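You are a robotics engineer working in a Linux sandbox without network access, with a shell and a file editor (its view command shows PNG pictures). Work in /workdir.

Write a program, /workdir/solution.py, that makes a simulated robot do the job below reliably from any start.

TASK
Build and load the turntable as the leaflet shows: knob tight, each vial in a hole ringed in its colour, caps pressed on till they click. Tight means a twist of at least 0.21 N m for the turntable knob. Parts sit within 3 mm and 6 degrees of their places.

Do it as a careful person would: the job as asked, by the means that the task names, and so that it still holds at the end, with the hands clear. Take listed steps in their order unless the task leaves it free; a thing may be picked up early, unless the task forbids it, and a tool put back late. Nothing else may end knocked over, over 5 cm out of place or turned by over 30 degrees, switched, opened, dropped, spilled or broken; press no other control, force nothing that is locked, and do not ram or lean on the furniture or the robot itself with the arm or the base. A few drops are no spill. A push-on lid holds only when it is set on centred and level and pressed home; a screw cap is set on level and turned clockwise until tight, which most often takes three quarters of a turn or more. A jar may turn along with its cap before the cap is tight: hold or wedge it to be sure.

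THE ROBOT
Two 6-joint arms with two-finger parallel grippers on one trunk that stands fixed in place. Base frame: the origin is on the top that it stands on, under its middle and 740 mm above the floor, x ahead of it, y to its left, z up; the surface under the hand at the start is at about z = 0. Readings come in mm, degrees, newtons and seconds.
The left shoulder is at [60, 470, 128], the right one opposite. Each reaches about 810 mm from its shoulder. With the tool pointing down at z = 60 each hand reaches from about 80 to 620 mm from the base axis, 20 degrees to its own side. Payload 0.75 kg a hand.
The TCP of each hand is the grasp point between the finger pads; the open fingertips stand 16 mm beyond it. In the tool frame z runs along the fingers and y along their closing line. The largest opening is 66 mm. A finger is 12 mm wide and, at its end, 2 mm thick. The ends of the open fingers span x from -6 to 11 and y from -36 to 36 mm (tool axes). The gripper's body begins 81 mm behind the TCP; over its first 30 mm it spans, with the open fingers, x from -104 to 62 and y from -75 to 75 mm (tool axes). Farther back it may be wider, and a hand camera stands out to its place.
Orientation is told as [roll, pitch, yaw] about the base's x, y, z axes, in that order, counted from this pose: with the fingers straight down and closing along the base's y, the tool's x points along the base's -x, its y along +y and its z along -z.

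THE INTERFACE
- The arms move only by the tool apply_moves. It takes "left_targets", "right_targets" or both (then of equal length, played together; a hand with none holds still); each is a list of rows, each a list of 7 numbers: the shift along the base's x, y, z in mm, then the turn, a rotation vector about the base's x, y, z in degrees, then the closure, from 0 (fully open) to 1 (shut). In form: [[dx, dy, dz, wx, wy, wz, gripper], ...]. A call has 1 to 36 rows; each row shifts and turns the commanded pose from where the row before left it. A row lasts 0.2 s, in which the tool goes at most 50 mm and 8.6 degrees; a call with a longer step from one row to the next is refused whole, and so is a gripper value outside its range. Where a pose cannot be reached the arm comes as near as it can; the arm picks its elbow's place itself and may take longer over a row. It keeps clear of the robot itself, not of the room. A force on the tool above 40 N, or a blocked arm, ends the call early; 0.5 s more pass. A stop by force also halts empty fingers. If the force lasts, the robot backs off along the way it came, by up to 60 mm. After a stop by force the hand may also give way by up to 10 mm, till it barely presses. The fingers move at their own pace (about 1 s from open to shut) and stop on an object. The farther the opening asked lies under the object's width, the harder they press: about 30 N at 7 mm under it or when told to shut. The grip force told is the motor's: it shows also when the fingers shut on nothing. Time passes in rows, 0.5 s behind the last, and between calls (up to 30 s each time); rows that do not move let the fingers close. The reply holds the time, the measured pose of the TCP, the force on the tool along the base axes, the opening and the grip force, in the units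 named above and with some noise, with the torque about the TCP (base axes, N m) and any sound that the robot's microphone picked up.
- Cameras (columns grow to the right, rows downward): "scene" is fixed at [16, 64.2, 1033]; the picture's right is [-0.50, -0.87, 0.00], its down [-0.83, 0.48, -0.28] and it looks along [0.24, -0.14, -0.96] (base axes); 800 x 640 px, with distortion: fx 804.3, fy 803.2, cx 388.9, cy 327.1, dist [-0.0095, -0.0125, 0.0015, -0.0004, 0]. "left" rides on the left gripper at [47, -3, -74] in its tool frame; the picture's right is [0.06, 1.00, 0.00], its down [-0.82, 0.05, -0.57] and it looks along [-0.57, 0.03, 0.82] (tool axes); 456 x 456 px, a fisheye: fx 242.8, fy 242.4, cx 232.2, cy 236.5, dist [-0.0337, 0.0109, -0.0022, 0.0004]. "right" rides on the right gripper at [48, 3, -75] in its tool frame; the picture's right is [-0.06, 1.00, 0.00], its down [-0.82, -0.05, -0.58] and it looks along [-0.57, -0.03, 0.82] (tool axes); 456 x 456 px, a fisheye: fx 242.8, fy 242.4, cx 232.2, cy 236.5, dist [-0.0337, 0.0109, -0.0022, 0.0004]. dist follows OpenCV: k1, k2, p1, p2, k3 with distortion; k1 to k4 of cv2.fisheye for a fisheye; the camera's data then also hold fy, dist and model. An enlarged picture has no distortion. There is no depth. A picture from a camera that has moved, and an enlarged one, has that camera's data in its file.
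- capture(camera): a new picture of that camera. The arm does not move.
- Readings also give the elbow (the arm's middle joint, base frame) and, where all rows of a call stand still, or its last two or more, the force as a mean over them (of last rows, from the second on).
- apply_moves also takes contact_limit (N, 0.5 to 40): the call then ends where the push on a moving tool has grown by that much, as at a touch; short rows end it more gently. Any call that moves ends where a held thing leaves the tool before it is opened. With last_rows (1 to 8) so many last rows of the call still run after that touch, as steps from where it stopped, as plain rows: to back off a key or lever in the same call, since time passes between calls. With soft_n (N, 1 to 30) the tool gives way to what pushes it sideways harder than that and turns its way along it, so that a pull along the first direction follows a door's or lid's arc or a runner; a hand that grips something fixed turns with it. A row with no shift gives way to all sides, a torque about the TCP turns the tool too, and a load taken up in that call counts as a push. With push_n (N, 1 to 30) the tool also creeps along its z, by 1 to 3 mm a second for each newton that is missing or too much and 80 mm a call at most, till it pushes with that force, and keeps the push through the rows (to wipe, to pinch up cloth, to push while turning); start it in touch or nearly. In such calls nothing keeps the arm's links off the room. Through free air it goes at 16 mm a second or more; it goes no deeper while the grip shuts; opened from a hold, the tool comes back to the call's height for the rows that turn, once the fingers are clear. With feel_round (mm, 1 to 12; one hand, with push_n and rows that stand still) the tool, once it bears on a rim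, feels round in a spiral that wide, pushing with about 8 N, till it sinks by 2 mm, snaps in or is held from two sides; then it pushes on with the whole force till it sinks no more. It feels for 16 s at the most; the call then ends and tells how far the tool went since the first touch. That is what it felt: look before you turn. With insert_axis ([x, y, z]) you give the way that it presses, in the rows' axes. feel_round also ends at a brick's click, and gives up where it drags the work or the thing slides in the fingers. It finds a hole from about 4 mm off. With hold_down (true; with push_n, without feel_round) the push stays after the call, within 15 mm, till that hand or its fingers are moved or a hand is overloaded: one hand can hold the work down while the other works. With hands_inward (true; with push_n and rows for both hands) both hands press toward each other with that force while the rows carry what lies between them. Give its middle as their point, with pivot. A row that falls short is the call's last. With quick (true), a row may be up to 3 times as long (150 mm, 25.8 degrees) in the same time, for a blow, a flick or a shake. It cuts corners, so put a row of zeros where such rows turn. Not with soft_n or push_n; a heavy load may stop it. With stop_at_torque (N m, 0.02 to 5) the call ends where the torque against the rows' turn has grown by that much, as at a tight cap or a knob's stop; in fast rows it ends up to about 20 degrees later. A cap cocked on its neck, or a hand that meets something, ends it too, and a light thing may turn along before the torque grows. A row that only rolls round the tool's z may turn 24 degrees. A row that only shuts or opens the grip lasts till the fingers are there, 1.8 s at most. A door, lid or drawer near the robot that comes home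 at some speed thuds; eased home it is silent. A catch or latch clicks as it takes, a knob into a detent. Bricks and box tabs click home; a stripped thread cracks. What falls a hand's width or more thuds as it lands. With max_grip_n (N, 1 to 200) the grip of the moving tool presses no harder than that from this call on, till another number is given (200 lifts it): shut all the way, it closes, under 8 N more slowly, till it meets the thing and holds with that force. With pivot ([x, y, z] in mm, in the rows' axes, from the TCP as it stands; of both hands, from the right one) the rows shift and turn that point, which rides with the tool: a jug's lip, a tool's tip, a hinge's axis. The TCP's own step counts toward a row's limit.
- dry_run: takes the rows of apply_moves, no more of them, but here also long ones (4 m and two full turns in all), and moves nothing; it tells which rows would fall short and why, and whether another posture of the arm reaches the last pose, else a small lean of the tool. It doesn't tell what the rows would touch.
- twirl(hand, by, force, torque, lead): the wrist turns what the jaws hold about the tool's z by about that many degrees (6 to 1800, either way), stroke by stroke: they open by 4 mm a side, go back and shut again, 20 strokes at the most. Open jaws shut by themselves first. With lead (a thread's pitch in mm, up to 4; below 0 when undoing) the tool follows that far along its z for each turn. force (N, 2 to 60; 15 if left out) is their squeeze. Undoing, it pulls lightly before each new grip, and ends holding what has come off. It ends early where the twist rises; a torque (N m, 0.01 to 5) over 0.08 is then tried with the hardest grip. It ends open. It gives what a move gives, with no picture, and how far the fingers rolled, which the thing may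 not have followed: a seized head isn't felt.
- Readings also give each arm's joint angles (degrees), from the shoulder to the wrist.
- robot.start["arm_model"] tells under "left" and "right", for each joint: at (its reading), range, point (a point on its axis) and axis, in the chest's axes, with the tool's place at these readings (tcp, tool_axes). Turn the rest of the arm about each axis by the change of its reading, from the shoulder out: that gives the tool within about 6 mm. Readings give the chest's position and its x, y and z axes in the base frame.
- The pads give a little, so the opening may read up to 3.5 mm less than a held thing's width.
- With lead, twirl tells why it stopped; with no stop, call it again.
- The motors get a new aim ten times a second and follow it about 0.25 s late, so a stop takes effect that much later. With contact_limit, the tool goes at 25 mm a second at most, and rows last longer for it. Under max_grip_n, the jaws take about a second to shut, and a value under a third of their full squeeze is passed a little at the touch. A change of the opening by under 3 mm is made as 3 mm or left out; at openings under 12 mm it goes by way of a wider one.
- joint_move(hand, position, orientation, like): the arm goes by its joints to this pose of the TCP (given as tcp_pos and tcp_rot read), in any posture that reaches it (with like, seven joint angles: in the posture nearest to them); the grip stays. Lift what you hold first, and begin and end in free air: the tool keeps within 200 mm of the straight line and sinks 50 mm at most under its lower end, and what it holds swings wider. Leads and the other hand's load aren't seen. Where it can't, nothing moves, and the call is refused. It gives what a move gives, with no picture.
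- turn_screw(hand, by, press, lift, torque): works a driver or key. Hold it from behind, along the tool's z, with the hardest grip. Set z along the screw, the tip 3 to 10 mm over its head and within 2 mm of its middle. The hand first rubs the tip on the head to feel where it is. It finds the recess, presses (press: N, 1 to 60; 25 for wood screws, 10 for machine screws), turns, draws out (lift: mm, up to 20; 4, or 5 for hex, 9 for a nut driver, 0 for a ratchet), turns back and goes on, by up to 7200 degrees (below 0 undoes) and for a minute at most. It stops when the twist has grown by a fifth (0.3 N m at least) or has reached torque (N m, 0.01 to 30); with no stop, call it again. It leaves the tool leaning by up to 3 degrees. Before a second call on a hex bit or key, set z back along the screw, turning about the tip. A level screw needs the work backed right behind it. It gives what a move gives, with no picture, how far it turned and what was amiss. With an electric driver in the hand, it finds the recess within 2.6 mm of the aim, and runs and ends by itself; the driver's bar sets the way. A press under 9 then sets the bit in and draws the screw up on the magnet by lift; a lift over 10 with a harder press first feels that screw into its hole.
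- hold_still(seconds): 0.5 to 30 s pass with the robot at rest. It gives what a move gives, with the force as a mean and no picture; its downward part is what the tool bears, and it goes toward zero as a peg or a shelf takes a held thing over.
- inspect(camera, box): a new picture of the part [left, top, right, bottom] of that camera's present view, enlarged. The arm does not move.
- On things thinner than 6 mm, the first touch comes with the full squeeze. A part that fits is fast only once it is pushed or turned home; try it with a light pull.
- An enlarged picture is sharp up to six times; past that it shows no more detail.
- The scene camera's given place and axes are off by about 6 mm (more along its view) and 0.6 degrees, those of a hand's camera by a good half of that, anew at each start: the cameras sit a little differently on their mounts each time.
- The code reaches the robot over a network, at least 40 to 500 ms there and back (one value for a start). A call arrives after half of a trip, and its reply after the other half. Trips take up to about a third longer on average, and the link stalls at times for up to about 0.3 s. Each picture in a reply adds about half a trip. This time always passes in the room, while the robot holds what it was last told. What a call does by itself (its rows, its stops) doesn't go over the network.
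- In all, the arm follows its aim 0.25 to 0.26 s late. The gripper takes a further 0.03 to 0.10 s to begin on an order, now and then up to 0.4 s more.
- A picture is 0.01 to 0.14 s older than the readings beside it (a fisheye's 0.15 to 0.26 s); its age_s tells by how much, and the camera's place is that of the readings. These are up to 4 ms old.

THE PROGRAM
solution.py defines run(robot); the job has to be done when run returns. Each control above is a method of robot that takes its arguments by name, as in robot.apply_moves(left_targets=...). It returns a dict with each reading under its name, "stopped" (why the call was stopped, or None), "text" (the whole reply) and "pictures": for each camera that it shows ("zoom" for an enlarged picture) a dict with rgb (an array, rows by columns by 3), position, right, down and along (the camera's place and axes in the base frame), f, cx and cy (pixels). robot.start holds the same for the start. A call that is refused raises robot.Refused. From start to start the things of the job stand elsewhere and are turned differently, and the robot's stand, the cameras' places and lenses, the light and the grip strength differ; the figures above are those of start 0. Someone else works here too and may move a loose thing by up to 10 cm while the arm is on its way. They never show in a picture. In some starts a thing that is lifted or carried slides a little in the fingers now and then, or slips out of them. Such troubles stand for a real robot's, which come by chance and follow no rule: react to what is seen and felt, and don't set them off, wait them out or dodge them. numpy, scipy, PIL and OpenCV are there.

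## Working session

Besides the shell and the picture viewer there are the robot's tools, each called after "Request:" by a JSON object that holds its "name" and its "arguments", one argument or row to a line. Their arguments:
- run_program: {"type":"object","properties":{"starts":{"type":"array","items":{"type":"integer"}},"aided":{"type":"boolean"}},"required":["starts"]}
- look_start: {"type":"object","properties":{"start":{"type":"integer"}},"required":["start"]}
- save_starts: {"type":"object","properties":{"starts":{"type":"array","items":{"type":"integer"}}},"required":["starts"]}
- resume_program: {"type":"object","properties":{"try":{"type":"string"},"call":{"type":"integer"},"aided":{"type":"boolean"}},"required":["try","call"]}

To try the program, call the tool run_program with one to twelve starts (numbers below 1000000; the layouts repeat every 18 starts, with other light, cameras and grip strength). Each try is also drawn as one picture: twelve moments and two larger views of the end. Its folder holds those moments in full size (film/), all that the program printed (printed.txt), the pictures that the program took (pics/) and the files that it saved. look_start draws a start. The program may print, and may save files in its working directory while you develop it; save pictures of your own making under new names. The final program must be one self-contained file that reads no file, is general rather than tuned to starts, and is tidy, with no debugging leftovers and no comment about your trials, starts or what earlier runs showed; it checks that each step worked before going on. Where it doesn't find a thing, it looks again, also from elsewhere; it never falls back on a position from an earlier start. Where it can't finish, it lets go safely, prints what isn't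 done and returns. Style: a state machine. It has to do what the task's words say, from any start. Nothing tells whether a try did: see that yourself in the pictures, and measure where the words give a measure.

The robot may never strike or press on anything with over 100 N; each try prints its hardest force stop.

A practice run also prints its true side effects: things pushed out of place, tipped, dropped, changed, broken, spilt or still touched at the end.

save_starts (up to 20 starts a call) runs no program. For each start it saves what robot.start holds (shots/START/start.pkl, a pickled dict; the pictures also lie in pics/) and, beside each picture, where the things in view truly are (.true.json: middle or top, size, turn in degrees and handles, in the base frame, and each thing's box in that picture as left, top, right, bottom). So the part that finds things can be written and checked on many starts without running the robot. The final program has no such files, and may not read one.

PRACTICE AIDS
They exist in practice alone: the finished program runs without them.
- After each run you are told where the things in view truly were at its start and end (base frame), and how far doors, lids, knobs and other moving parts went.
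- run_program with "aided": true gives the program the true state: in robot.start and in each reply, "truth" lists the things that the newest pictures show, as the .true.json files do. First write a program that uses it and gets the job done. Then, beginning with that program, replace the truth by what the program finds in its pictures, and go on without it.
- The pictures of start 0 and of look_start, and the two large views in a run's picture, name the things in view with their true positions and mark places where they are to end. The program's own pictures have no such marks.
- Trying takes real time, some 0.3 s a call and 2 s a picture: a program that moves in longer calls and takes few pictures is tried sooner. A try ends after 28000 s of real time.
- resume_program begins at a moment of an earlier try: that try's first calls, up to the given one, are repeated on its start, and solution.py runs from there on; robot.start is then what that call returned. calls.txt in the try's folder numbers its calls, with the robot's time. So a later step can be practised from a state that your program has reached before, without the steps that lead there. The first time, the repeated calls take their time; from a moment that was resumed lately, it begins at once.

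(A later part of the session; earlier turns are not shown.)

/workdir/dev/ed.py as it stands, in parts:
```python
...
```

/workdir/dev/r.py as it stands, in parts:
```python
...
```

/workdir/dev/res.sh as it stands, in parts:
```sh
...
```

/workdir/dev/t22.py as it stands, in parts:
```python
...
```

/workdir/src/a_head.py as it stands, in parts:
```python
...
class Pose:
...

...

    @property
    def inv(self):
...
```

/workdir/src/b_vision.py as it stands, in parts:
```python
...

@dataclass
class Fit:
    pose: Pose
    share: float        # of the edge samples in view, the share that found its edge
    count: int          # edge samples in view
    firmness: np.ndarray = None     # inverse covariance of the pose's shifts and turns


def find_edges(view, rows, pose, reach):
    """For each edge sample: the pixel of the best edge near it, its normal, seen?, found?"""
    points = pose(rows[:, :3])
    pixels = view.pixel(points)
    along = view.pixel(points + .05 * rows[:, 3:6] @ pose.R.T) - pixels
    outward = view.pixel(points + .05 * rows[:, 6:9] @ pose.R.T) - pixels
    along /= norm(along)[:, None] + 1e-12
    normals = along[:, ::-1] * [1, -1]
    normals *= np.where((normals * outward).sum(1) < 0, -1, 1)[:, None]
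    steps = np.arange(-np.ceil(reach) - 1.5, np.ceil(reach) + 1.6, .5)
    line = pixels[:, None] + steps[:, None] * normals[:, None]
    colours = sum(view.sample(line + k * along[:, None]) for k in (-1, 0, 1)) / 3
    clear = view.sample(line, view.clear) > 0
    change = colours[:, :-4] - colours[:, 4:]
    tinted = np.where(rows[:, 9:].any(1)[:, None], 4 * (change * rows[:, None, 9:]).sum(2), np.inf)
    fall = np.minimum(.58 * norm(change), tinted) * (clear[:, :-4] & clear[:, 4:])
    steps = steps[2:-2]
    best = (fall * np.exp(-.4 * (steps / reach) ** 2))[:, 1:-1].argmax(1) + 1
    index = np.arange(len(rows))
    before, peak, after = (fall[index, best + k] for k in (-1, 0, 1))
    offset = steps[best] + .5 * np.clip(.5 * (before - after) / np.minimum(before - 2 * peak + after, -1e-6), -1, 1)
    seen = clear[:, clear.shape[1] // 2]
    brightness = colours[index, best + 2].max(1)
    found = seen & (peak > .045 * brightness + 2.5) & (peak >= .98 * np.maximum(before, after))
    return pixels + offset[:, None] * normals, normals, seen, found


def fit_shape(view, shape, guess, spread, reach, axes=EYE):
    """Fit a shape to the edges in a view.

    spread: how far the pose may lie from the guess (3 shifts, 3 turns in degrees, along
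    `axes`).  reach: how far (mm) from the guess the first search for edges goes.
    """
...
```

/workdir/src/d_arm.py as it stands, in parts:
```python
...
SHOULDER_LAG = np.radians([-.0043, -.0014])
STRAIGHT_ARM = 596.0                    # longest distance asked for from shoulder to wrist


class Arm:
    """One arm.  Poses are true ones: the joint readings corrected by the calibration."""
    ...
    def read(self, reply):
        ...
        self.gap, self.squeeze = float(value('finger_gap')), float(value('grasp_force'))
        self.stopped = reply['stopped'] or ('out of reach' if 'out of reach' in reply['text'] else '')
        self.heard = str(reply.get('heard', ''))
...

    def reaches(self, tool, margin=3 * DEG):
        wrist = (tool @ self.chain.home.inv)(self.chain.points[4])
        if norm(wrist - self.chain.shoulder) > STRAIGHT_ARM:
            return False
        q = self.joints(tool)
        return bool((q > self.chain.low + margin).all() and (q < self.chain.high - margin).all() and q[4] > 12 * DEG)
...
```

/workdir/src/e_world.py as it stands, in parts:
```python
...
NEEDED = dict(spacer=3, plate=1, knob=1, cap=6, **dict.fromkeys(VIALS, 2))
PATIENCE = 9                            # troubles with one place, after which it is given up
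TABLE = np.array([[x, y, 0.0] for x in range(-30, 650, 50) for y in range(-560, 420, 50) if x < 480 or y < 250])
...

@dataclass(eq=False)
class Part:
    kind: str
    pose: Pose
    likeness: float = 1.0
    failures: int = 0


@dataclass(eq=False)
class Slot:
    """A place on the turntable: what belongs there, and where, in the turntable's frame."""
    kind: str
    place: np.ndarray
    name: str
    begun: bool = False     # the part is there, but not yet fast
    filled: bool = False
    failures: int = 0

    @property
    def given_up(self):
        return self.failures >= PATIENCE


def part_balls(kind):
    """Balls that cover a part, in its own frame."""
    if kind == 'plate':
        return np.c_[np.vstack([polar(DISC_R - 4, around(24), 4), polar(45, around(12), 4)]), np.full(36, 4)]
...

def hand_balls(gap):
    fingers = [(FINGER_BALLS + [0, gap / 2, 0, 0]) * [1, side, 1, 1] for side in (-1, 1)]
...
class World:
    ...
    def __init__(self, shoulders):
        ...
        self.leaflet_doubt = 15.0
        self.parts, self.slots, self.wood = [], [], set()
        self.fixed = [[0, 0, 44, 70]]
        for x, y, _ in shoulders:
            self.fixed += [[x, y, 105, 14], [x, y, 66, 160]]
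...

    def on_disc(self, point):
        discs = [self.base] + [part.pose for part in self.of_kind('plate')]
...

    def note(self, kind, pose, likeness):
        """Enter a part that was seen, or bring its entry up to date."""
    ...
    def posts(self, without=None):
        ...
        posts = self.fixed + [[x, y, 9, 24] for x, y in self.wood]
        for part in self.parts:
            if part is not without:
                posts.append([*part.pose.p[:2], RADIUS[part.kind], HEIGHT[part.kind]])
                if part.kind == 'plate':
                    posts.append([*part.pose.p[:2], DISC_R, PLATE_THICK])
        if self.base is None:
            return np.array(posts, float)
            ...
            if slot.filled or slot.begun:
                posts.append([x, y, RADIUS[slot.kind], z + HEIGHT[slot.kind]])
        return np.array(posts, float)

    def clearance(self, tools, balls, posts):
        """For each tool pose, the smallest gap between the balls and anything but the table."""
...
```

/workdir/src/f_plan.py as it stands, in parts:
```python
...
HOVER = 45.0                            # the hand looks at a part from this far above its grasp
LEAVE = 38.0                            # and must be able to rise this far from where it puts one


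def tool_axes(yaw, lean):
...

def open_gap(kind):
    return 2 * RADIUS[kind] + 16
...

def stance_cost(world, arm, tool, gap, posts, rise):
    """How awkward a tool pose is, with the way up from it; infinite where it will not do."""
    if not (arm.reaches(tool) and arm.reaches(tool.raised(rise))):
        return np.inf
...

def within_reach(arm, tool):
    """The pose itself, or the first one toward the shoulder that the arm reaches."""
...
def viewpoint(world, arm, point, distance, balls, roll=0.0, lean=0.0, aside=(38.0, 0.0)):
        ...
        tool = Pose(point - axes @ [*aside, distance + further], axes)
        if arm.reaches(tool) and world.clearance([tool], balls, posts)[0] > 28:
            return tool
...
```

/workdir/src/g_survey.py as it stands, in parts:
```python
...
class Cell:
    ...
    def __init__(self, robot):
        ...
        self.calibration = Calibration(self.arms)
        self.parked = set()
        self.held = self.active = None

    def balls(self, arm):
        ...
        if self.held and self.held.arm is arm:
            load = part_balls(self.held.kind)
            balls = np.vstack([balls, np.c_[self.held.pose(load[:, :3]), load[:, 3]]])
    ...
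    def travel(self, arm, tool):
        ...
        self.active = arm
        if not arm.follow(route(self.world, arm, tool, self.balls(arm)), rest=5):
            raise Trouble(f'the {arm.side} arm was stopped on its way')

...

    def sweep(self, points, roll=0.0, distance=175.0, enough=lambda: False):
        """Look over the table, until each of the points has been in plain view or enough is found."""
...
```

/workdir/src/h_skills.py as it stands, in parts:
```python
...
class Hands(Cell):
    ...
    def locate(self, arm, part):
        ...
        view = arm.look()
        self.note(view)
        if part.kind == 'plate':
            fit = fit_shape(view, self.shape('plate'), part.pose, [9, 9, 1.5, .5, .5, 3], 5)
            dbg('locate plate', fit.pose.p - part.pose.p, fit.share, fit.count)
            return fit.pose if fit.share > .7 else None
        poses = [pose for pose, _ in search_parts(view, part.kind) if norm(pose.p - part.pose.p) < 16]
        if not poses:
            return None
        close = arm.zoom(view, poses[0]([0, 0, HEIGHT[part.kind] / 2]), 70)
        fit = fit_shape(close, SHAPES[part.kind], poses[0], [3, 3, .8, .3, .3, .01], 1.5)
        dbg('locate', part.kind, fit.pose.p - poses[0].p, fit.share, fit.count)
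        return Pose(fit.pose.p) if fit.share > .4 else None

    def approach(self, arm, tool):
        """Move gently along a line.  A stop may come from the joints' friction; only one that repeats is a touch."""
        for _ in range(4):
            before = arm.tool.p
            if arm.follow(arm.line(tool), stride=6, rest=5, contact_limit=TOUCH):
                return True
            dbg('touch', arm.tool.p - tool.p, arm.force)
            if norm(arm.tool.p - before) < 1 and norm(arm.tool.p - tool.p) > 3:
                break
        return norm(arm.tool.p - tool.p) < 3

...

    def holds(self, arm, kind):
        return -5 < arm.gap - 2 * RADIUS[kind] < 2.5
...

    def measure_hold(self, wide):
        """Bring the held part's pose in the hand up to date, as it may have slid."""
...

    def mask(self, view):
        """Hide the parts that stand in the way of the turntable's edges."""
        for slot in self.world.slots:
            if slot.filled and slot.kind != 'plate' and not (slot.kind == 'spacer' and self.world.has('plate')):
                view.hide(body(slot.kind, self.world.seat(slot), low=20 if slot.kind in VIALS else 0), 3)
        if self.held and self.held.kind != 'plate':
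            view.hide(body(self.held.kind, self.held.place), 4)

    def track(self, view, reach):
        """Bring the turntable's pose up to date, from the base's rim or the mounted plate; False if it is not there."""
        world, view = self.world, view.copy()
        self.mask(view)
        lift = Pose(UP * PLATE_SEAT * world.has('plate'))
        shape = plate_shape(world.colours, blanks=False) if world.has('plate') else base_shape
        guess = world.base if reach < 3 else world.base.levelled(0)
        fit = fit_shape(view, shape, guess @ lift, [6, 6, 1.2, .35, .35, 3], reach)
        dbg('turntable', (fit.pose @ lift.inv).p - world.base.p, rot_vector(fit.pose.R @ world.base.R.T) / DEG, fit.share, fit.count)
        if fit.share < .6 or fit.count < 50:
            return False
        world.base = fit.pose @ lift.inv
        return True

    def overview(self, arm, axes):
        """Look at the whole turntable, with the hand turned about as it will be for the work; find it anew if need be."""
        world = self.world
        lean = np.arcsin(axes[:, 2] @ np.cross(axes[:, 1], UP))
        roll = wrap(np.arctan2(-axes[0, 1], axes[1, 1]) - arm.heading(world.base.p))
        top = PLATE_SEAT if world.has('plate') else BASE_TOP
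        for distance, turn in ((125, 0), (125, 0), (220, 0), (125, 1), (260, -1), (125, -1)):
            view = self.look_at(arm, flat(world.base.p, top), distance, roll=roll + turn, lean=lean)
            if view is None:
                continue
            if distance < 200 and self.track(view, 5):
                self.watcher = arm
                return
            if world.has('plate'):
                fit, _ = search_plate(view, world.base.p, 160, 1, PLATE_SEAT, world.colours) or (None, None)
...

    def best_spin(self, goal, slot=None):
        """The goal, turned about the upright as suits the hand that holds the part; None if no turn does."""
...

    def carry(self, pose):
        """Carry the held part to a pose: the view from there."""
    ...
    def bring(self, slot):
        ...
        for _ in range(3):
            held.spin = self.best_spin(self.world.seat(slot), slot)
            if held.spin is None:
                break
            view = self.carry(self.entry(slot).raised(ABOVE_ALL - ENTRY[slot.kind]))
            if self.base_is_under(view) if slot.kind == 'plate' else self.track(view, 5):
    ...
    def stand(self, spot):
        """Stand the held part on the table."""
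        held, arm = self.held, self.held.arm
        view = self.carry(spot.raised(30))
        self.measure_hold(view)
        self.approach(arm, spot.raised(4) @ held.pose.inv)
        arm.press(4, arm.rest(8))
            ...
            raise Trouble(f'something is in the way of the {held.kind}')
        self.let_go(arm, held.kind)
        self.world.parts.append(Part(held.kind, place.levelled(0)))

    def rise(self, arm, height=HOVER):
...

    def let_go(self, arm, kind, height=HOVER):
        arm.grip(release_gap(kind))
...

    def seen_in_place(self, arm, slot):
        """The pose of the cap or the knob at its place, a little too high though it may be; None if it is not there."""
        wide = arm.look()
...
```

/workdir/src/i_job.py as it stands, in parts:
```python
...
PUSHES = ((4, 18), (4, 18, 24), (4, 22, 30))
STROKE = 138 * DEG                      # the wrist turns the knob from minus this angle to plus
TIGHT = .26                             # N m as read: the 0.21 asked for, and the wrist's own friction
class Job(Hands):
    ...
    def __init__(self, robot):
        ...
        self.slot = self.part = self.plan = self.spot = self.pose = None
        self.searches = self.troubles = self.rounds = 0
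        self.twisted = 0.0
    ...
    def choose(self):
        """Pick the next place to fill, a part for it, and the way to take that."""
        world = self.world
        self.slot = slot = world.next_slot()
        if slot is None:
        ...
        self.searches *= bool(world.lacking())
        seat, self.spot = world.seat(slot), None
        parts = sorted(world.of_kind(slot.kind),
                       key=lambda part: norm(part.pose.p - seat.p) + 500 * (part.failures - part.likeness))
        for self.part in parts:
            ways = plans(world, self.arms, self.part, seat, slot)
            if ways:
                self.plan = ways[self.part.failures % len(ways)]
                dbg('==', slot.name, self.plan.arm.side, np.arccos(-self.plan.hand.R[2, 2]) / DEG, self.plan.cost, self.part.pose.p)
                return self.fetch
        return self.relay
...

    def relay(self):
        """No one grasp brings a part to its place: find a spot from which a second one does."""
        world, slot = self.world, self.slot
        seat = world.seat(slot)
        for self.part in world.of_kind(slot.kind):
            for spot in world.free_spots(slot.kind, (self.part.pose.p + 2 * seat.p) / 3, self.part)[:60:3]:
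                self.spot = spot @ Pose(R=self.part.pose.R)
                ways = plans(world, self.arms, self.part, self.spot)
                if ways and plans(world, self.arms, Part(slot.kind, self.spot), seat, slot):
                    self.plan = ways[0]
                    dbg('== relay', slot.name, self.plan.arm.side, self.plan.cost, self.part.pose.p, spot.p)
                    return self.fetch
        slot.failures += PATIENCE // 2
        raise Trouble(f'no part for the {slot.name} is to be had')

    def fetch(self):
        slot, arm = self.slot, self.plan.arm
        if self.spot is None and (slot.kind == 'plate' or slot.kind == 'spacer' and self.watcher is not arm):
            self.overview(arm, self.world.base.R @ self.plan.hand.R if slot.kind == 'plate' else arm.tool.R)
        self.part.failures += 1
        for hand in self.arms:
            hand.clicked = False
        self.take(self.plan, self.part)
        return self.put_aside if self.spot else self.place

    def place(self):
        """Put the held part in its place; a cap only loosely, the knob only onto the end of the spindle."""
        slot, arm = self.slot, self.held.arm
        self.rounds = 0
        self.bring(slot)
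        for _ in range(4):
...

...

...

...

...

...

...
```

```bash
cd /workdir/dev; cat > /tmp/e.py <<'E'
from ed import *
# ---- world
between('e_','@dataclass(eq=False)\nclass Part:','@dataclass(eq=False)\nclass Slot:','''@dataclass(eq=False)
class Part:
    kind: str
    pose: Pose              # of the spot under its middle
    likeness: float = 1.0
    posture: int = UPRIGHT
    failures: int = 0

    def __post_init__(self):
        if self.kind != 'plate' and self.posture != LYING:
            self.pose = Pose(self.pose.p)

    @property
    def middle(self):
        return self.pose(UP * middle_height(self.kind, self.posture))

    def posts(self):
        """Upright cylinders that cover the part: x, y, radius, top."""
        radius, height, (x, y, z) = RADIUS[self.kind], HEIGHT[self.kind], self.pose.p
        if self.posture == LYING:
            points = self.pose(np.linspace(-1, 1, 4)[:, None] * [max(0, height / 2 - .7 * radius), 0, 0])
            return [[x, y, 1.1 * radius, z + 2 * radius] for x, y, _ in points]
        return [[x, y, radius, z + height]] + [[x, y, DISC_R, z + PLATE_THICK]] * (self.kind == 'plate')


''')
between('e_','def part_balls(kind):','def hand_balls','''def part_balls(kind, posture):
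    """Balls that cover a part, in the frame of the spot under it."""
    if kind == 'plate':
        return np.c_[np.vstack([polar(DISC_R - 4, around(24), 4), polar(45, around(12), 4)]), np.full(36, 4)]
    return np.c_[body(kind, resting(kind, posture), 4, HEIGHT[kind] - 4, RADIUS[kind] - 4)[::2], np.full(16, 4)]


''')
sub('e_',"        self.parts, self.slots, self.wood = [], [], set()\n","        self.parts, self.slots, self.wood = [], [], set()\n        self.phantoms = []      # parts that seemed to be there, but that the fingers did not find\n")
between('e_','    def on_disc(self, point):','    def note(','''    def level(self, point, margin=0.0):
        """The height of the table or the disc that is under a point."""
        discs = [(self.base, PLATE_SEAT + PLATE_THICK if self.has('plate') else BASE_TOP)]
        discs += [(part.pose, PLATE_THICK) for part in self.of_kind('plate')]
        return max([top for disc, top in discs if disc and norm((point - disc.p)[:2]) < DISC_R + margin], default=0.0)

    def on_disc(self, point):
        return self.level(point, 5) > 0

''')
between('e_','''        for part in self.parts:
            if part is not without:
                posts.append(''','        if self.base is None:','''        posts += [post for part in self.parts if part is not without for post in part.posts()]
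''')
sub('e_','''                posts.append([x, y, RADIUS[slot.kind], z + HEIGHT[slot.kind]])
        return np.array(posts, float)
''','''                posts.append([x, y, RADIUS[slot.kind], z + HEIGHT[slot.kind]])
        floor = without.pose.p[2] if isinstance(without, Part) else 0
        return np.array([post for post in posts if post[3] > floor], float)
''')
# ---- arm
sub('d_','''    def reaches(self, tool, margin=3 * DEG):
        wrist = (tool @ self.chain.home.inv)(self.chain.points[4])
        if norm(wrist - self.chain.shoulder) > STRAIGHT_ARM:
            return False
''','''    def wrist(self, tool):
        """Where the wrist is for a tool pose, counted from the shoulder."""
        return (tool @ self.chain.home.inv)(self.chain.points[4]) - self.chain.shoulder

    def is_cramped(self, tool):
        return norm(self.wrist(tool)[:2]) < FOLDED_ARM

    def reaches(self, tool, margin=3 * DEG):
        if norm(self.wrist(tool)) > STRAIGHT_ARM:
            return False
''')
sub('d_',"STRAIGHT_ARM = 596.0                    # longest distance asked for from shoulder to wrist\n","STRAIGHT_ARM = 596.0                    # longest distance asked for from shoulder to wrist\nFOLDED_ARM = 130.0                      # and the shortest, as seen from above\nOUT_OF_REACH = 'out of reach'\n")
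sub('d_',"('out of reach' if 'out of reach' in reply['text'] else '')","OUT_OF_REACH * (OUT_OF_REACH in reply['text'])")
# ---- plan
between('f_','def open_gap(kind):','def stance_cost','''def low_grasp(kind, posture, yaw, lean, height):
    """The tool's pose over the spot of a fallen part, the pads at a height along the part."""
    axes = tool_axes(yaw, lean)
    tool = Pose(resting(kind, posture)(UP * height) - axes @ [2.5, 0, 12], axes)
    return tool.raised(max(0, 1.5 - tool(FINGER)[:, 2].min()))


def turning_grasps(kind, posture):
    """Grasps with which the hand clears the table both before and after a quarter turn of the part."""
    return [low_grasp(kind, posture, yaw * DEG, lean * DEG, GRIP_HEIGHT[kind])
            for yaw, lean in ((0, -40), (0, -35), (180, 50), (180, 55))]


''')
sub('f_',"LEAVE = 38.0                            # and must be able to rise this far from where it puts one\n","LEAVE = 38.0                            # and must be able to rise this far from where it puts one\nOPEN, LOOSE = 16.0, 8.0                 # the fingers' opening beyond a part's width, to take it and to leave it\n")
sub('f_',"    if not (arm.reaches(tool) and arm.reaches(tool.raised(rise))):","    if arm.is_cramped(tool) or not (arm.reaches(tool) and arm.reaches(tool.raised(rise))):")
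between('f_','@dataclass\nclass Plan:','def within_reach','''@dataclass
class Plan:
    """One hand's way to take a part."""
    cost: float
    arm: Arm
    hand: Pose                  # the tool, in the frame of the spot under the part
    width: float                # of the part between the fingers
    posture: int = UPRIGHT      # in which the part is to be put down
    after: Pose = Pose()        # the frame that will then be the spot under it


def best_first(ways):
    return sorted((plan for plan in ways if np.isfinite(plan.cost)), key=lambda plan: plan.cost)


def spun(index):
    return Pose(R=rot_z(around(24)[index]))


def spins(world, arm, goal, hand, gap, posts, rise):
    """The cost of a grasp at a pose, for each of 24 turns about the upright."""
    return np.array([stance_cost(world, arm, goal @ spun(index) @ hand, gap, posts, rise) for index in range(24)])


def plans(world, arms, part, goal, slot=None):
    """The ways to bring an upright part to a goal with one grasp."""
    kind, width, found = part.kind, 2 * RADIUS[part.kind], []
    posts_here, posts_there = world.posts(part), world.posts(slot or part)
    for arm, lean in itertools.product(arms, [0] if slot and kind == 'knob' else LEANS):
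        if max(norm((pose.p - arm.chain.shoulder)[:2]) for pose in (part.pose, goal)) > 600 + 200 * abs(lean):
            continue
        hand = grasp(kind, lean)
        take = spins(world, arm, part.pose, hand, width + OPEN, posts_here, HOVER)
        if np.isfinite(take.min()):
            put = spins(world, arm, goal, hand, width + LOOSE, posts_there, LEAVE)
            costs = take + (put if slot and kind == 'plate' else put.min()) + (lean / (20 * DEG)) ** 2
            found.append(Plan(costs.min(), arm, spun(costs.argmin()) @ hand, width))
    return best_first(found)


def salvage_plans(world, arms, part):
    """The ways to take a fallen part: to turn it a quarter toward upright, or else just to get it clear."""
    kind, posture, width, posts = part.kind, part.posture, 2 * RADIUS[part.kind], world.posts(part)
    after = resting(kind, posture) @ resting(kind, posture - 1).inv
    turns = range(0, 24, 1 if posture == INVERTED else 12 if kind == 'spacer' else 24)
    grasps = [(0, spun(turn) @ hand, width, posture - 1, spun(turn) @ after)
              for turn in turns for hand in turning_grasps(kind, posture)]
    for turn, lean in itertools.product(range(0, 24, 6 if posture == LYING else 1), LEANS):
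        hand = low_grasp(kind, posture, around(24)[turn], lean, HEIGHT[kind] / 2)
        by_its_ends = posture == LYING and turn % 12
        grasps.append((7 + (lean / (30 * DEG)) ** 2, hand, HEIGHT[kind] if by_its_ends else width, posture))
    return best_first(Plan(extra + stance_cost(world, arm, part.pose @ hand, across + OPEN, posts, HOVER),
                           arm, hand, across, *rest) for arm in arms for extra, hand, across, *rest in grasps)


def stances(world, arms, slot):
    """The ways to get the fingers round a part that stands in its place."""
    found, posts, width = [], world.posts(slot), 2 * RADIUS[slot.kind]
    for arm, lean in itertools.product(arms, [0] if slot.kind == 'knob' else LEANS):
        hand = grasp(slot.kind, lean)
        costs = spins(world, arm, world.seat(slot), hand, width + LOOSE, posts, LEAVE) + (lean / (20 * DEG)) ** 2
        found.append(Plan(costs.min(), arm, spun(costs.argmin()) @ hand, width))
    return best_first(found)


''')
sub('f_',"        if arm.reaches(tool) and world.clearance([tool], balls, posts)[0] > 28:","        if arm.reaches(tool) and not arm.is_cramped(tool) and world.clearance([tool], balls, posts)[0] > 28:")
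# ---- survey
sub('g_',"part_balls(self.held.kind)","part_balls(self.held.kind, self.held.posture)")
sub('g_','''        if not arm.follow(route(self.world, arm, tool, self.balls(arm)), rest=5):
            raise''','''        arrived = arm.follow(route(self.world, arm, tool, self.balls(arm)), rest=5)
        if not (arrived or arm.stopped == OUT_OF_REACH and norm(arm.tool.p - tool.p) < 25):
            raise''')
sub('g_',"        self.parked = set()\n","        self.parked, self.examined = set(), []\n")
sub('g_','''    def sweep(self''','''    def mask(self, view):
        """A copy of a view without the parts that are on the turntable or in the hand."""
        view = view.copy()
        for slot in self.world.slots:
            if slot.filled and slot.kind != 'plate' and not (slot.kind == 'spacer' and self.world.has('plate')):
                view.hide(body(slot.kind, self.world.seat(slot), low=20 if slot.kind in VIALS else 0), 3)
        if self.held and self.held.kind != 'plate':
            view.hide(body(self.held.kind, self.held.place), 4)
        return view

    def examine(self, arm, wide, kind, point):
        """Take a close look at a point: the part of this kind that is there, however it lies, or None."""
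        level = self.world.level(point)
        fit, posture = recognise(arm.zoom(wide, point, 75), kind, point, level)
        dbg('examine', kind, point, posture, fit.share, fit.count, fit.pose.p, fit.pose.yaw / DEG)
        return Part(kind, fit.pose.levelled(level), CERTAIN, posture) if fit.share > .5 and fit.count > 40 else None

    def probe(self, arm, wide):
        """Examine whatever in a view may be one of the missing parts."""
        world, view = self.world, self.mask(wide)
        for part in world.parts:
            view.hide(body(part.kind, part.pose @ resting(part.kind, part.posture)), 3)
        for kind in MARKS:
            for pixel in search_hints(view, kind) if kind in world.lacking() else ():
                points = [view.ground(pixel, z + 9) for z in (PLATE_SEAT + PLATE_THICK, BASE_TOP, PLATE_THICK, 0)]
                point = next((p for p in points if abs(world.level(p) + 9 - p[2]) < 1), points[-1])
                if kind not in world.lacking() or world.off_limits(point, view.camera.p) or any(
                        norm((other.pose.p - point)[:2]) < 10 and other.kind == kind
                        for other in world.of_kind(kind) + world.phantoms + self.examined):
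                    continue
                self.examined.append(Part(kind, Pose(point)))
                part = self.examine(arm, wide, kind, point)
                if part:
                    world.parts.append(part)

    def sweep(self''')
sub('g_',"        world = self.world\n        points = np.array([p for p in points","        world, self.examined = self.world, []\n        points = np.array([p for p in points")
sub('g_',"                self.note(view)\n                margin","                self.note(view)\n                self.probe(arm, view)\n                margin")
sub('e_',"PATIENCE = 9 ","CERTAIN = 2.0                           # the likeness of a part that was examined closely\nPATIENCE = 9 ")
# ---- skills
between('h_','@dataclass\nclass Held:','    @property','''@dataclass
class Held:
    arm: Arm
    kind: str
    pose: Pose          # of the spot that is to be under the part, in the tool frame
    width: float        # between the fingers
    posture: int        # in which it is to be put down
    spin: int = 0       # how it is to stand turned in its place
    refusals: int = 0   # spots on the table where it could not be stood

''')
between('h_','        poses = [pose for pose, _ in search_parts','    def approach','''        poses = [pose for pose, _ in search_parts(view, part.kind) if norm(pose.p - part.pose.p) < 16]
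        if poses and part.posture == UPRIGHT:
            close = arm.zoom(view, poses[0]([0, 0, HEIGHT[part.kind] / 2]), 70)
            fit = fit_shape(close, SHAPES[part.kind], poses[0], [3, 3, .8, .3, .3, .01], 1.5)
            dbg('locate', part.kind, fit.pose.p - poses[0].p, fit.share, fit.count)
            if fit.share > .68:
                return Pose(fit.pose.p)
        seen = self.examine(arm, view, part.kind, part.middle)
        if seen is None:
            return None
        if part.kind == 'spacer' and seen.pose.R[:, 0] @ part.pose.R[:, 0] < 0:
            seen.pose = seen.pose @ spun(12)
        if seen.posture != part.posture or abs(wrap(seen.pose.yaw - part.pose.yaw)) > 20 * DEG:
            part.pose, part.likeness, part.posture = seen.pose, seen.likeness, seen.posture
            raise Trouble(f'the {part.kind} lies otherwise than it seemed to')
        return seen.pose

''')
between('h_','    def holds(self, arm, kind):','    def measure_hold','''    def holds(self, arm, width):
        return -5 < arm.gap - width < 2.5

    def take(self, plan, part):
        world, arm, kind, gap = self.world, plan.arm, part.kind, plan.width + OPEN
        arm.closure = 0.0
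        self.travel(arm, (part.pose @ plan.hand).raised(HOVER))
        pose = self.locate(arm, part)
        if pose is None:
            world.lose(part)
            raise Trouble(f'the {kind} is not where it was')
        part.pose = pose.levelled(part.pose.p[2])
        tool = pose @ plan.hand
        if np.isinf(stance_cost(world, arm, tool, gap, world.posts(part), HOVER - 15)):
            raise Trouble(f'no room for the hand at the {kind}')
        arm.closure = 1 - gap / FULL_GAP
        arm.follow([arm.joints(tool.raised(HOVER - 12))])
        if not (self.approach(arm, tool.raised(5)) and self.settle(arm, tool, 1.1)):
            raise Trouble(f'the hand did not get down to the {kind}')
        arm.grip(0)
        dbg('gripped', arm.gap, arm.squeeze)
        if not self.holds(arm, plan.width):
            if arm.gap < 5:
                world.lose(part)
                world.phantoms.append(part)
            raise Trouble(f'the fingers missed the {kind}')
        hold = plan.hand.inv @ plan.after
        if part.posture == UPRIGHT:
            hold = arm.tool.inv @ pose
            hold = Pose(hold.p, swing(hold.R[:, 2], hold.R[:, 2] * [1, 0, 1] / norm(hold.R[::2, 2])) @ hold.R)
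            hold.p[1] -= hold([0, 0, GRIP_HEIGHT[kind]])[1]
        self.held = Held(arm, kind, hold, plan.width, plan.posture)
        world.parts.remove(part)
        arm.follow(arm.line(arm.tool.raised(HOVER)), stride=20, rest=4)
        self.check_hold()

    def check_hold(self):
        if not self.holds(self.held.arm, self.held.width):
            raise Trouble(f'the {self.held.kind} slipped out of the fingers')

''')
between('h_','    def mask(self, view):','    def track','')
sub('h_','''        world, view = self.world, view.copy()
        self.mask(view)
''','''        world, view = self.world, self.mask(view)
''')
between('h_','    def best_spin','    def carry','''    def spin_costs(self, goal, slot=None):
        """The cost of putting the held part down, for each turn of the goal; for a fallen one, with the next grasp."""
        world, held, posts = self.world, self.held, self.world.posts(slot)
        costs = spins(world, held.arm, goal, held.pose.inv, held.width + LOOSE, posts, LEAVE)
        if slot and slot.kind == 'plate':
            costs[1:] = np.inf
        if held.posture != UPRIGHT and np.isfinite(costs.min()):
            costs += np.min([spins(world, held.arm, goal, hand, 2 * RADIUS[held.kind] + OPEN, posts, HOVER)
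                             for hand in turning_grasps(held.kind, held.posture)], axis=0)
        return costs

    def entry(self, slot):
        """The pose in which the held part begins to be guided into its place."""
        return (self.world.seat(slot) @ spun(self.held.spin)).raised(ENTRY[slot.kind] - slot.place[2])

''')
sub('h_','''            held.spin = self.best_spin(self.world.seat(slot), slot)
            if held.spin is None:
                break
''','''            costs = self.spin_costs(self.world.seat(slot), slot)
            if np.isinf(costs.min()):
                break
            held.spin = costs.argmin()
''')
sub('h_','''        """Stand the held part on the table."""
        held, arm = self.held, self.held.arm
        view = self.carry(spot.raised(30))
        self.measure_hold(view)
''','''        """Put the held part down on the table."""
        held, arm = self.held, self.held.arm
        view = self.carry(spot.raised(30))
        if held.posture == UPRIGHT:
            self.measure_hold(view)
''')
sub('h_','''        self.let_go(arm, held.kind)
        self.world.parts.append(Part(held.kind, place.levelled(0)))
''','''        self.let_go()
        self.world.parts.append(Part(held.kind, place.levelled(0), CERTAIN, held.posture))
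''')
between('h_','    def let_go(','    def seen_in_place','''    def let_go(self, height=HOVER):
        held, self.held = self.held, None
        held.arm.grip(held.width + LOOSE)
        self.rise(held.arm, height)

''')
sub('h_','"""The pose of the cap or the knob at its place, a little too high though it may be; None if it is not there."""','"""The pose of a part at its place, a little too high though it may be; None if it is not there."""')
# ---- job
sub('i_','''        seat, self.spot = world.seat(slot), None
        parts = sorted(world.of_kind(slot.kind),
''','''        seat, self.spot = world.seat(slot), None
        for self.part in world.parts:
            ways = self.part.posture != UPRIGHT and salvage_plans(world, self.arms, self.part)
            if ways and (self.part.failures < 2 or self.part.kind == slot.kind):
                self.plan = ways[self.part.failures // 2 % len(ways)]
                dbg('== salvage', self.part.kind, self.part.posture, '->', self.plan.posture, self.plan.arm.side, self.plan.width, np.arccos(-self.plan.hand.R[2, 2]) / DEG, self.plan.cost, self.part.pose.p)
                return self.salvage
        parts = sorted((part for part in world.of_kind(slot.kind) if part.posture == UPRIGHT),
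''')
between('i_','    def relay(self):','    def fetch','''    def relay(self):
        """No one grasp brings a part to its place: move it to where a second one does, or move what is in its way."""
        world, slot = self.world, self.slot
        seat, wanted = world.seat(slot), world.of_kind(slot.kind)
        neighbours = [part for part in world.parts if part.kind != 'plate' and part not in wanted
                      and any(norm(part.pose.p - other.pose.p) < 45 for other in wanted)]
        for self.part in (part for part in wanted + neighbours if part.posture == UPRIGHT):
            kind, pose = self.part.kind, self.part.pose
            for spot in world.free_spots(kind, (pose.p + 2 * seat.p) / 3, self.part)[:60:3]:
                self.spot = spot @ Pose(R=pose.R)
                ways = plans(world, self.arms, self.part, self.spot)
                if ways and (kind != slot.kind or plans(world, self.arms, Part(kind, self.spot), seat, slot)):
                    self.plan = ways[0]
                    dbg('== relay', slot.name, kind, self.plan.arm.side, self.plan.cost, pose.p, spot.p)
                    return self.salvage
        slot.failures += PATIENCE // 2
        raise Trouble(f'no part for the {slot.name} is to be had')

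    def salvage(self):
        self.part.failures += 1
        self.take(self.plan, self.part)
        return self.put_aside

''')
sub('i_',"        if self.spot is None and (slot.kind == 'plate' or slot.kind == 'spacer' and self.watcher is not arm):","        if slot.kind == 'plate' or slot.kind == 'spacer' and self.watcher is not arm:")
sub('i_',"        return self.put_aside if self.spot else self.place\n","        return self.place\n")
sub('i_',"        slot, arm = self.slot, self.held.arm\n        self.rounds = 0\n","        slot, self.rounds = self.slot, 0\n")
sub('i_',"self.let_go(arm, slot.kind, 22 if slot.begun else HOVER)","self.let_go(22 if slot.begun else HOVER)")
sub('i_','"""Go back to a cap, or the knob, that is in its place but not yet fast."""','"""Go back to a part that is in its place but not yet fast, or that may have dropped into it."""')
sub('i_',"        return self.check_cap if slot.kind == 'cap' else self.check_knob\n",'''        return dict(cap=self.check_cap, knob=self.check_knob).get(slot.kind, self.check_seat)

    def check_seat(self):
        self.slot.begun = False
        pose = self.seen_in_place(self.active, self.slot)
        return self.fill if pose and self.world.seat(self.slot).inv(pose.p)[2] < 3.5 else self.choose
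''')
between('i_','    def put_aside','    def finish','''    def put_aside(self):
        """Put the held part down on a free spot of the table."""
        held = self.held
        spots = [self.spot] if self.spot else self.world.free_spots(held.kind, held.place.p)[:90:3]
        self.spot = None
        costs = np.array([self.spin_costs(spot) + index / 10 for index, spot in enumerate(spots)])
        if np.isinf(costs.min(initial=np.inf)):
            raise Trouble(f'there is no room to put the {held.kind} down')
        index, spin = np.unravel_index(costs.argmin(), costs.shape)
        self.stand(spots[index] @ spun(spin))
        return self.choose

    def recover(self):
        """After a trouble: get the hand clear, put down what it holds, and choose anew."""
        world, slot, arm, held = self.world, self.slot, self.active, self.held
        self.troubles += 1
        if slot:
            slot.failures += 1
        if held and not self.holds(arm, held.width):
            slot.begun = held.kind == slot.kind != 'plate' and norm(self.foot(slot)[:2]) < 10
            world.last_seen, world.phantoms, self.held, self.searches = flat(held.place.p), [], None, 0
        if not self.held:
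            arm.grip(min(FULL_GAP, arm.gap + 12))
        self.rise(arm)
        if self.troubles > 4 * PATIENCE:
            return self.finish
        if self.held:
            return self.put_aside
        return self.choose if world.slots else self.find_discs

    def review(self):
        """Look the finished work over; go back to the knob or a cap that does not show in its place."""
        arm, self.reviews = self.active, self.reviews + 1
        slots = [slot for slot in self.world.slots if slot.filled and slot.kind in ('knob', 'cap')]
        if not slots or self.reviews > 2:
            return self.finish
        arm.closure, arm.clicked = 0.0, True
        self.overview(arm, tool_axes(arm.heading(self.world.base.p), 0))
        for slot in slots:
            if self.seen_in_place(arm, slot) is None:
                slot.begun, slot.filled = True, False
        return self.finish if all(slot.filled for slot in slots) else self.choose

''')
sub('i_',"self.searches = self.troubles = self.rounds = 0","self.searches = self.troubles = self.rounds = self.reviews = 0")
sub('i_',"            self.let_go(self.active, self.held.kind)\n","            self.let_go()\n")
E
PYTHONPATH=. python3 /tmp/e.py; cd ..; python3 dev/build.py; grep -n "def work" -A14 src/i_job.py
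```

```text
 built
308:    def work(self, state):
309-        while state:
310-            dbg('state', state.__name__, self)
311-            try:
312-                state = state()
313-            except (Trouble, self.robot.Refused) as trouble:
314-                print(f'{state.__name__}: {trouble}')
315-                dbg('TROUBLE', trouble, self.active.stopped, self.active.heard)
316-                state = self.recover
317-
318-
319-def run(robot):
320-    job = Job(robot)
321-    job.work(job.find_discs)
```

```bash
cd /workdir/dev; cat > /tmp/e.py <<'E'
from ed import *
between('i_','    def work(self, state):','def run(robot)','''    def work(self, state):
        for _ in range(MOST_STEPS):
            dbg('state', state.__name__, self)
            try:
                state = state()
            except (Trouble, self.robot.Refused, ArithmeticError, ValueError) as trouble:
                print(f'{state.__name__}: {trouble}')
                dbg('TROUBLE', trouble, self.active.stopped, self.active.heard, '' if isinstance(trouble, Trouble) else _tb.format_exc())
                state = self.recover
            if state is None:
                return
        self.finish()


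''')
sub('i_',"STROKE = 138","MOST_STEPS = 500\nSTROKE = 138")
E
PYTHONPATH=. python3 /tmp/e.py; cat > e23.py <<'E'
def resumed(job,name):
    w=job.world; r=job.robot
    x=r.hold_still(seconds=.5)
    for a in job.arms: a.read(x)
    job.parked=set(); job.examined=[]; job.reviews=0; w.phantoms=[]
    print(len(w.slots),[p.kind for p in w.parts])
    job.work(job.choose)
E
cd ..; ls runs/026_start8/snap | tail -3; dev/res.sh 026_start8 255 dev/e23.py; cd dev; python3 t22.py 029_start8 | head -40
```

```text
255_survey.pkl
RESUME='/workdir/runs/026_start8/snap/255_survey.pkl'
 built
('blue banded vial', (196.0, 103.0, 23.0)) -75.0 0 [21.0, 21.0, 45.0] [0.0, 45.0]
('blue banded vial', (471.0, 144.0, 23.0)) -133.0 0 [21.0, 21.0, 45.0] [0.0, 45.0]
('brass spacer', (275.0, -213.0, 8.0)) -41.0 0 [14.0, 14.0, 16.0] [0.0, 16.0]
('brass spacer', (377.0, 106.0, 6.0)) -61.0 90 [14.0, 14.0, 16.0] [-3.0, 16.0]
('brass spacer', (388.0, 93.0, 8.0)) -92.0 0 [14.0, 14.0, 16.0] [0.0, 16.0]
('green banded vial', (167.0, -244.0, 23.0)) -71.0 0 [21.0, 21.0, 45.0] [0.0, 45.0]
('green banded vial', (442.0, -355.0, 23.0)) -78.0 0 [21.0, 21.0, 45.0] [0.0, 45.0]
('hole plate', (289.0, 264.0, 9.0)) -14.0 0 [164.0, 164.0, 18.0] [0.0, 18.0]
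('orange banded vial', (66.0, -194.0, 10.0)) -42.0 90 [21.0, 21.0, 45.0] [-3.0, 24.0]
('orange banded vial', (193.0, -321.0, 10.0)) -113.0 90 [21.0, 21.0, 45.0] [-4.0, 25.0]
('snap cap', (123.0, -54.0, 6.0)) 56.0 0 [20.0, 20.0, 13.0] [0.0, 13.0]
('snap cap', (240.0, -179.0, 6.0)) -17.0 0 [20.0, 20.0, 13.0] [0.0, 13.0]
('snap cap', (266.0, -398.0, 6.0)) -93.0 0 [20.0, 20.0, 13.0] [0.0, 13.0]
('snap cap', (465.0, 186.0, 6.0)) 148.0 180 [20.0, 20.0, 13.0] [0.0, 13.0]
('turntable base', (350.0, -49.0, 35.0)) -91.0 0 [164.0, 164.0, 69.0] [0.0, 69.0]
('turntable knob', (105.0, 84.0, 8.0)) 88.0 0 [32.0, 30.0, 16.0] [0.0, 16.0]
```

Request:
{"name": "resume_program", "arguments": {
  "try": "026_start8",
  "call": 335,
  "aided": true
}}

```text
start 8: the program ran to its end; ended at 2172 s after 829 calls; force stops 0; side effects: none; picture: runs/031_start8/film.png
truly, at the start (base frame, mm): turntable base middle [350.0, -49.0, 35.0], turned -91.0 degrees; brass spacer middle [301.0, -243.0, 8.0], turned -44.0 degrees; brass spacer middle [388.0, 60.0, 8.0], turned -51.0 degrees; brass spacer middle [411.0, 104.0, 8.0], turned -122.0 degrees; hole plate middle [289.0, 264.0, 9.0], turned -14.0 degrees; blue banded vial middle [487.0, -61.0, 23.0], turned -156.0 degrees; orange banded vial middle [62.0, -310.0, 23.0], turned -57.0 degrees; green banded vial middle [482.0, -203.0, 23.0], turned -92.0 degrees; orange banded vial middle [48.0, -243.0, 23.0], turned 77.0 degrees; green banded vial middle [207.0, -272.0, 23.0], turned -82.0 degrees; blue banded vial middle [215.0, 76.0, 23.0], turned -56.0 degrees; turntable knob middle [130.0, 91.0, 8.0], turned 80.0 degrees; snap cap middle [285.0, -178.0, 6.0], turned -51.0 degrees; snap cap middle [303.0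, -423.0, 6.0], turned -87.0 degrees; snap cap middle [112.0, -86.0, 6.0], turned 58.0 degrees; snap cap middle [463.0, 83.0, 6.0], turned -137.0 degrees
truly, at the end (base frame, mm): turntable base middle [351.0, -50.0, 35.0], turned -92.0 degrees; hole plate middle [351.0, -51.0, 49.0], turned -92.0 degrees; blue banded vial middle [397.0, -10.0, 47.0], turned -149.0 degrees; orange banded vial middle [305.0, -93.0, 47.0], turned 148.0 degrees; green banded vial middle [413.0, -54.0, 47.0], turned 178.0 degrees; orange banded vial middle [393.0, -97.0, 47.0], turned -99.0 degrees; green banded vial middle [348.0, -113.0, 47.0], turned -73.0 degrees; blue banded vial middle [290.0, -48.0, 47.0], turned -92.0 degrees; turntable knob middle [351.0, -50.0, 66.0], turned 38.0 degrees; snap cap middle [305.0, -93.0, 67.0], turned -19.0 degrees; snap cap middle [412.0, -54.0, 68.0], turned -50.0 degrees; snap cap middle [393.0, -97.0, 67.0], turned 25.0 degrees; snap cap middle [397.0, -10.0, 68.0], turned -64.0 degrees; snap cap middle [290.0, -48.0, 67.0], turned 78.0 degrees; snap cap middle [348.0, -113.0, 67.0], turned 109.0 degrees; gas inlet tube middle [371.0, 470.0, 54.0], turned -90.0 degrees
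17 ['plate']
salvage: the cap is not where it was
salvage: the fingers missed the cap
salvage: the right arm was stopped on its way
salvage: the cap lies otherwise than it seemed to
salvage: the cap lies otherwise than it seemed to
fetch: the orange lies otherwise than it seemed to
fetch: the orange lies otherwise than it seemed to
salvage: the cap lies otherwise than it seemed to
salvage: the cap is not where it was
fetch: the cap lies otherwise than it seemed to
salvage: the cap lies otherwise than it seemed to
salvage: the cap lies otherwise than it seemed to
salvage: the cap lies otherwise than it seemed to
The turntable is built and loaded.
calls 829 real 808
```

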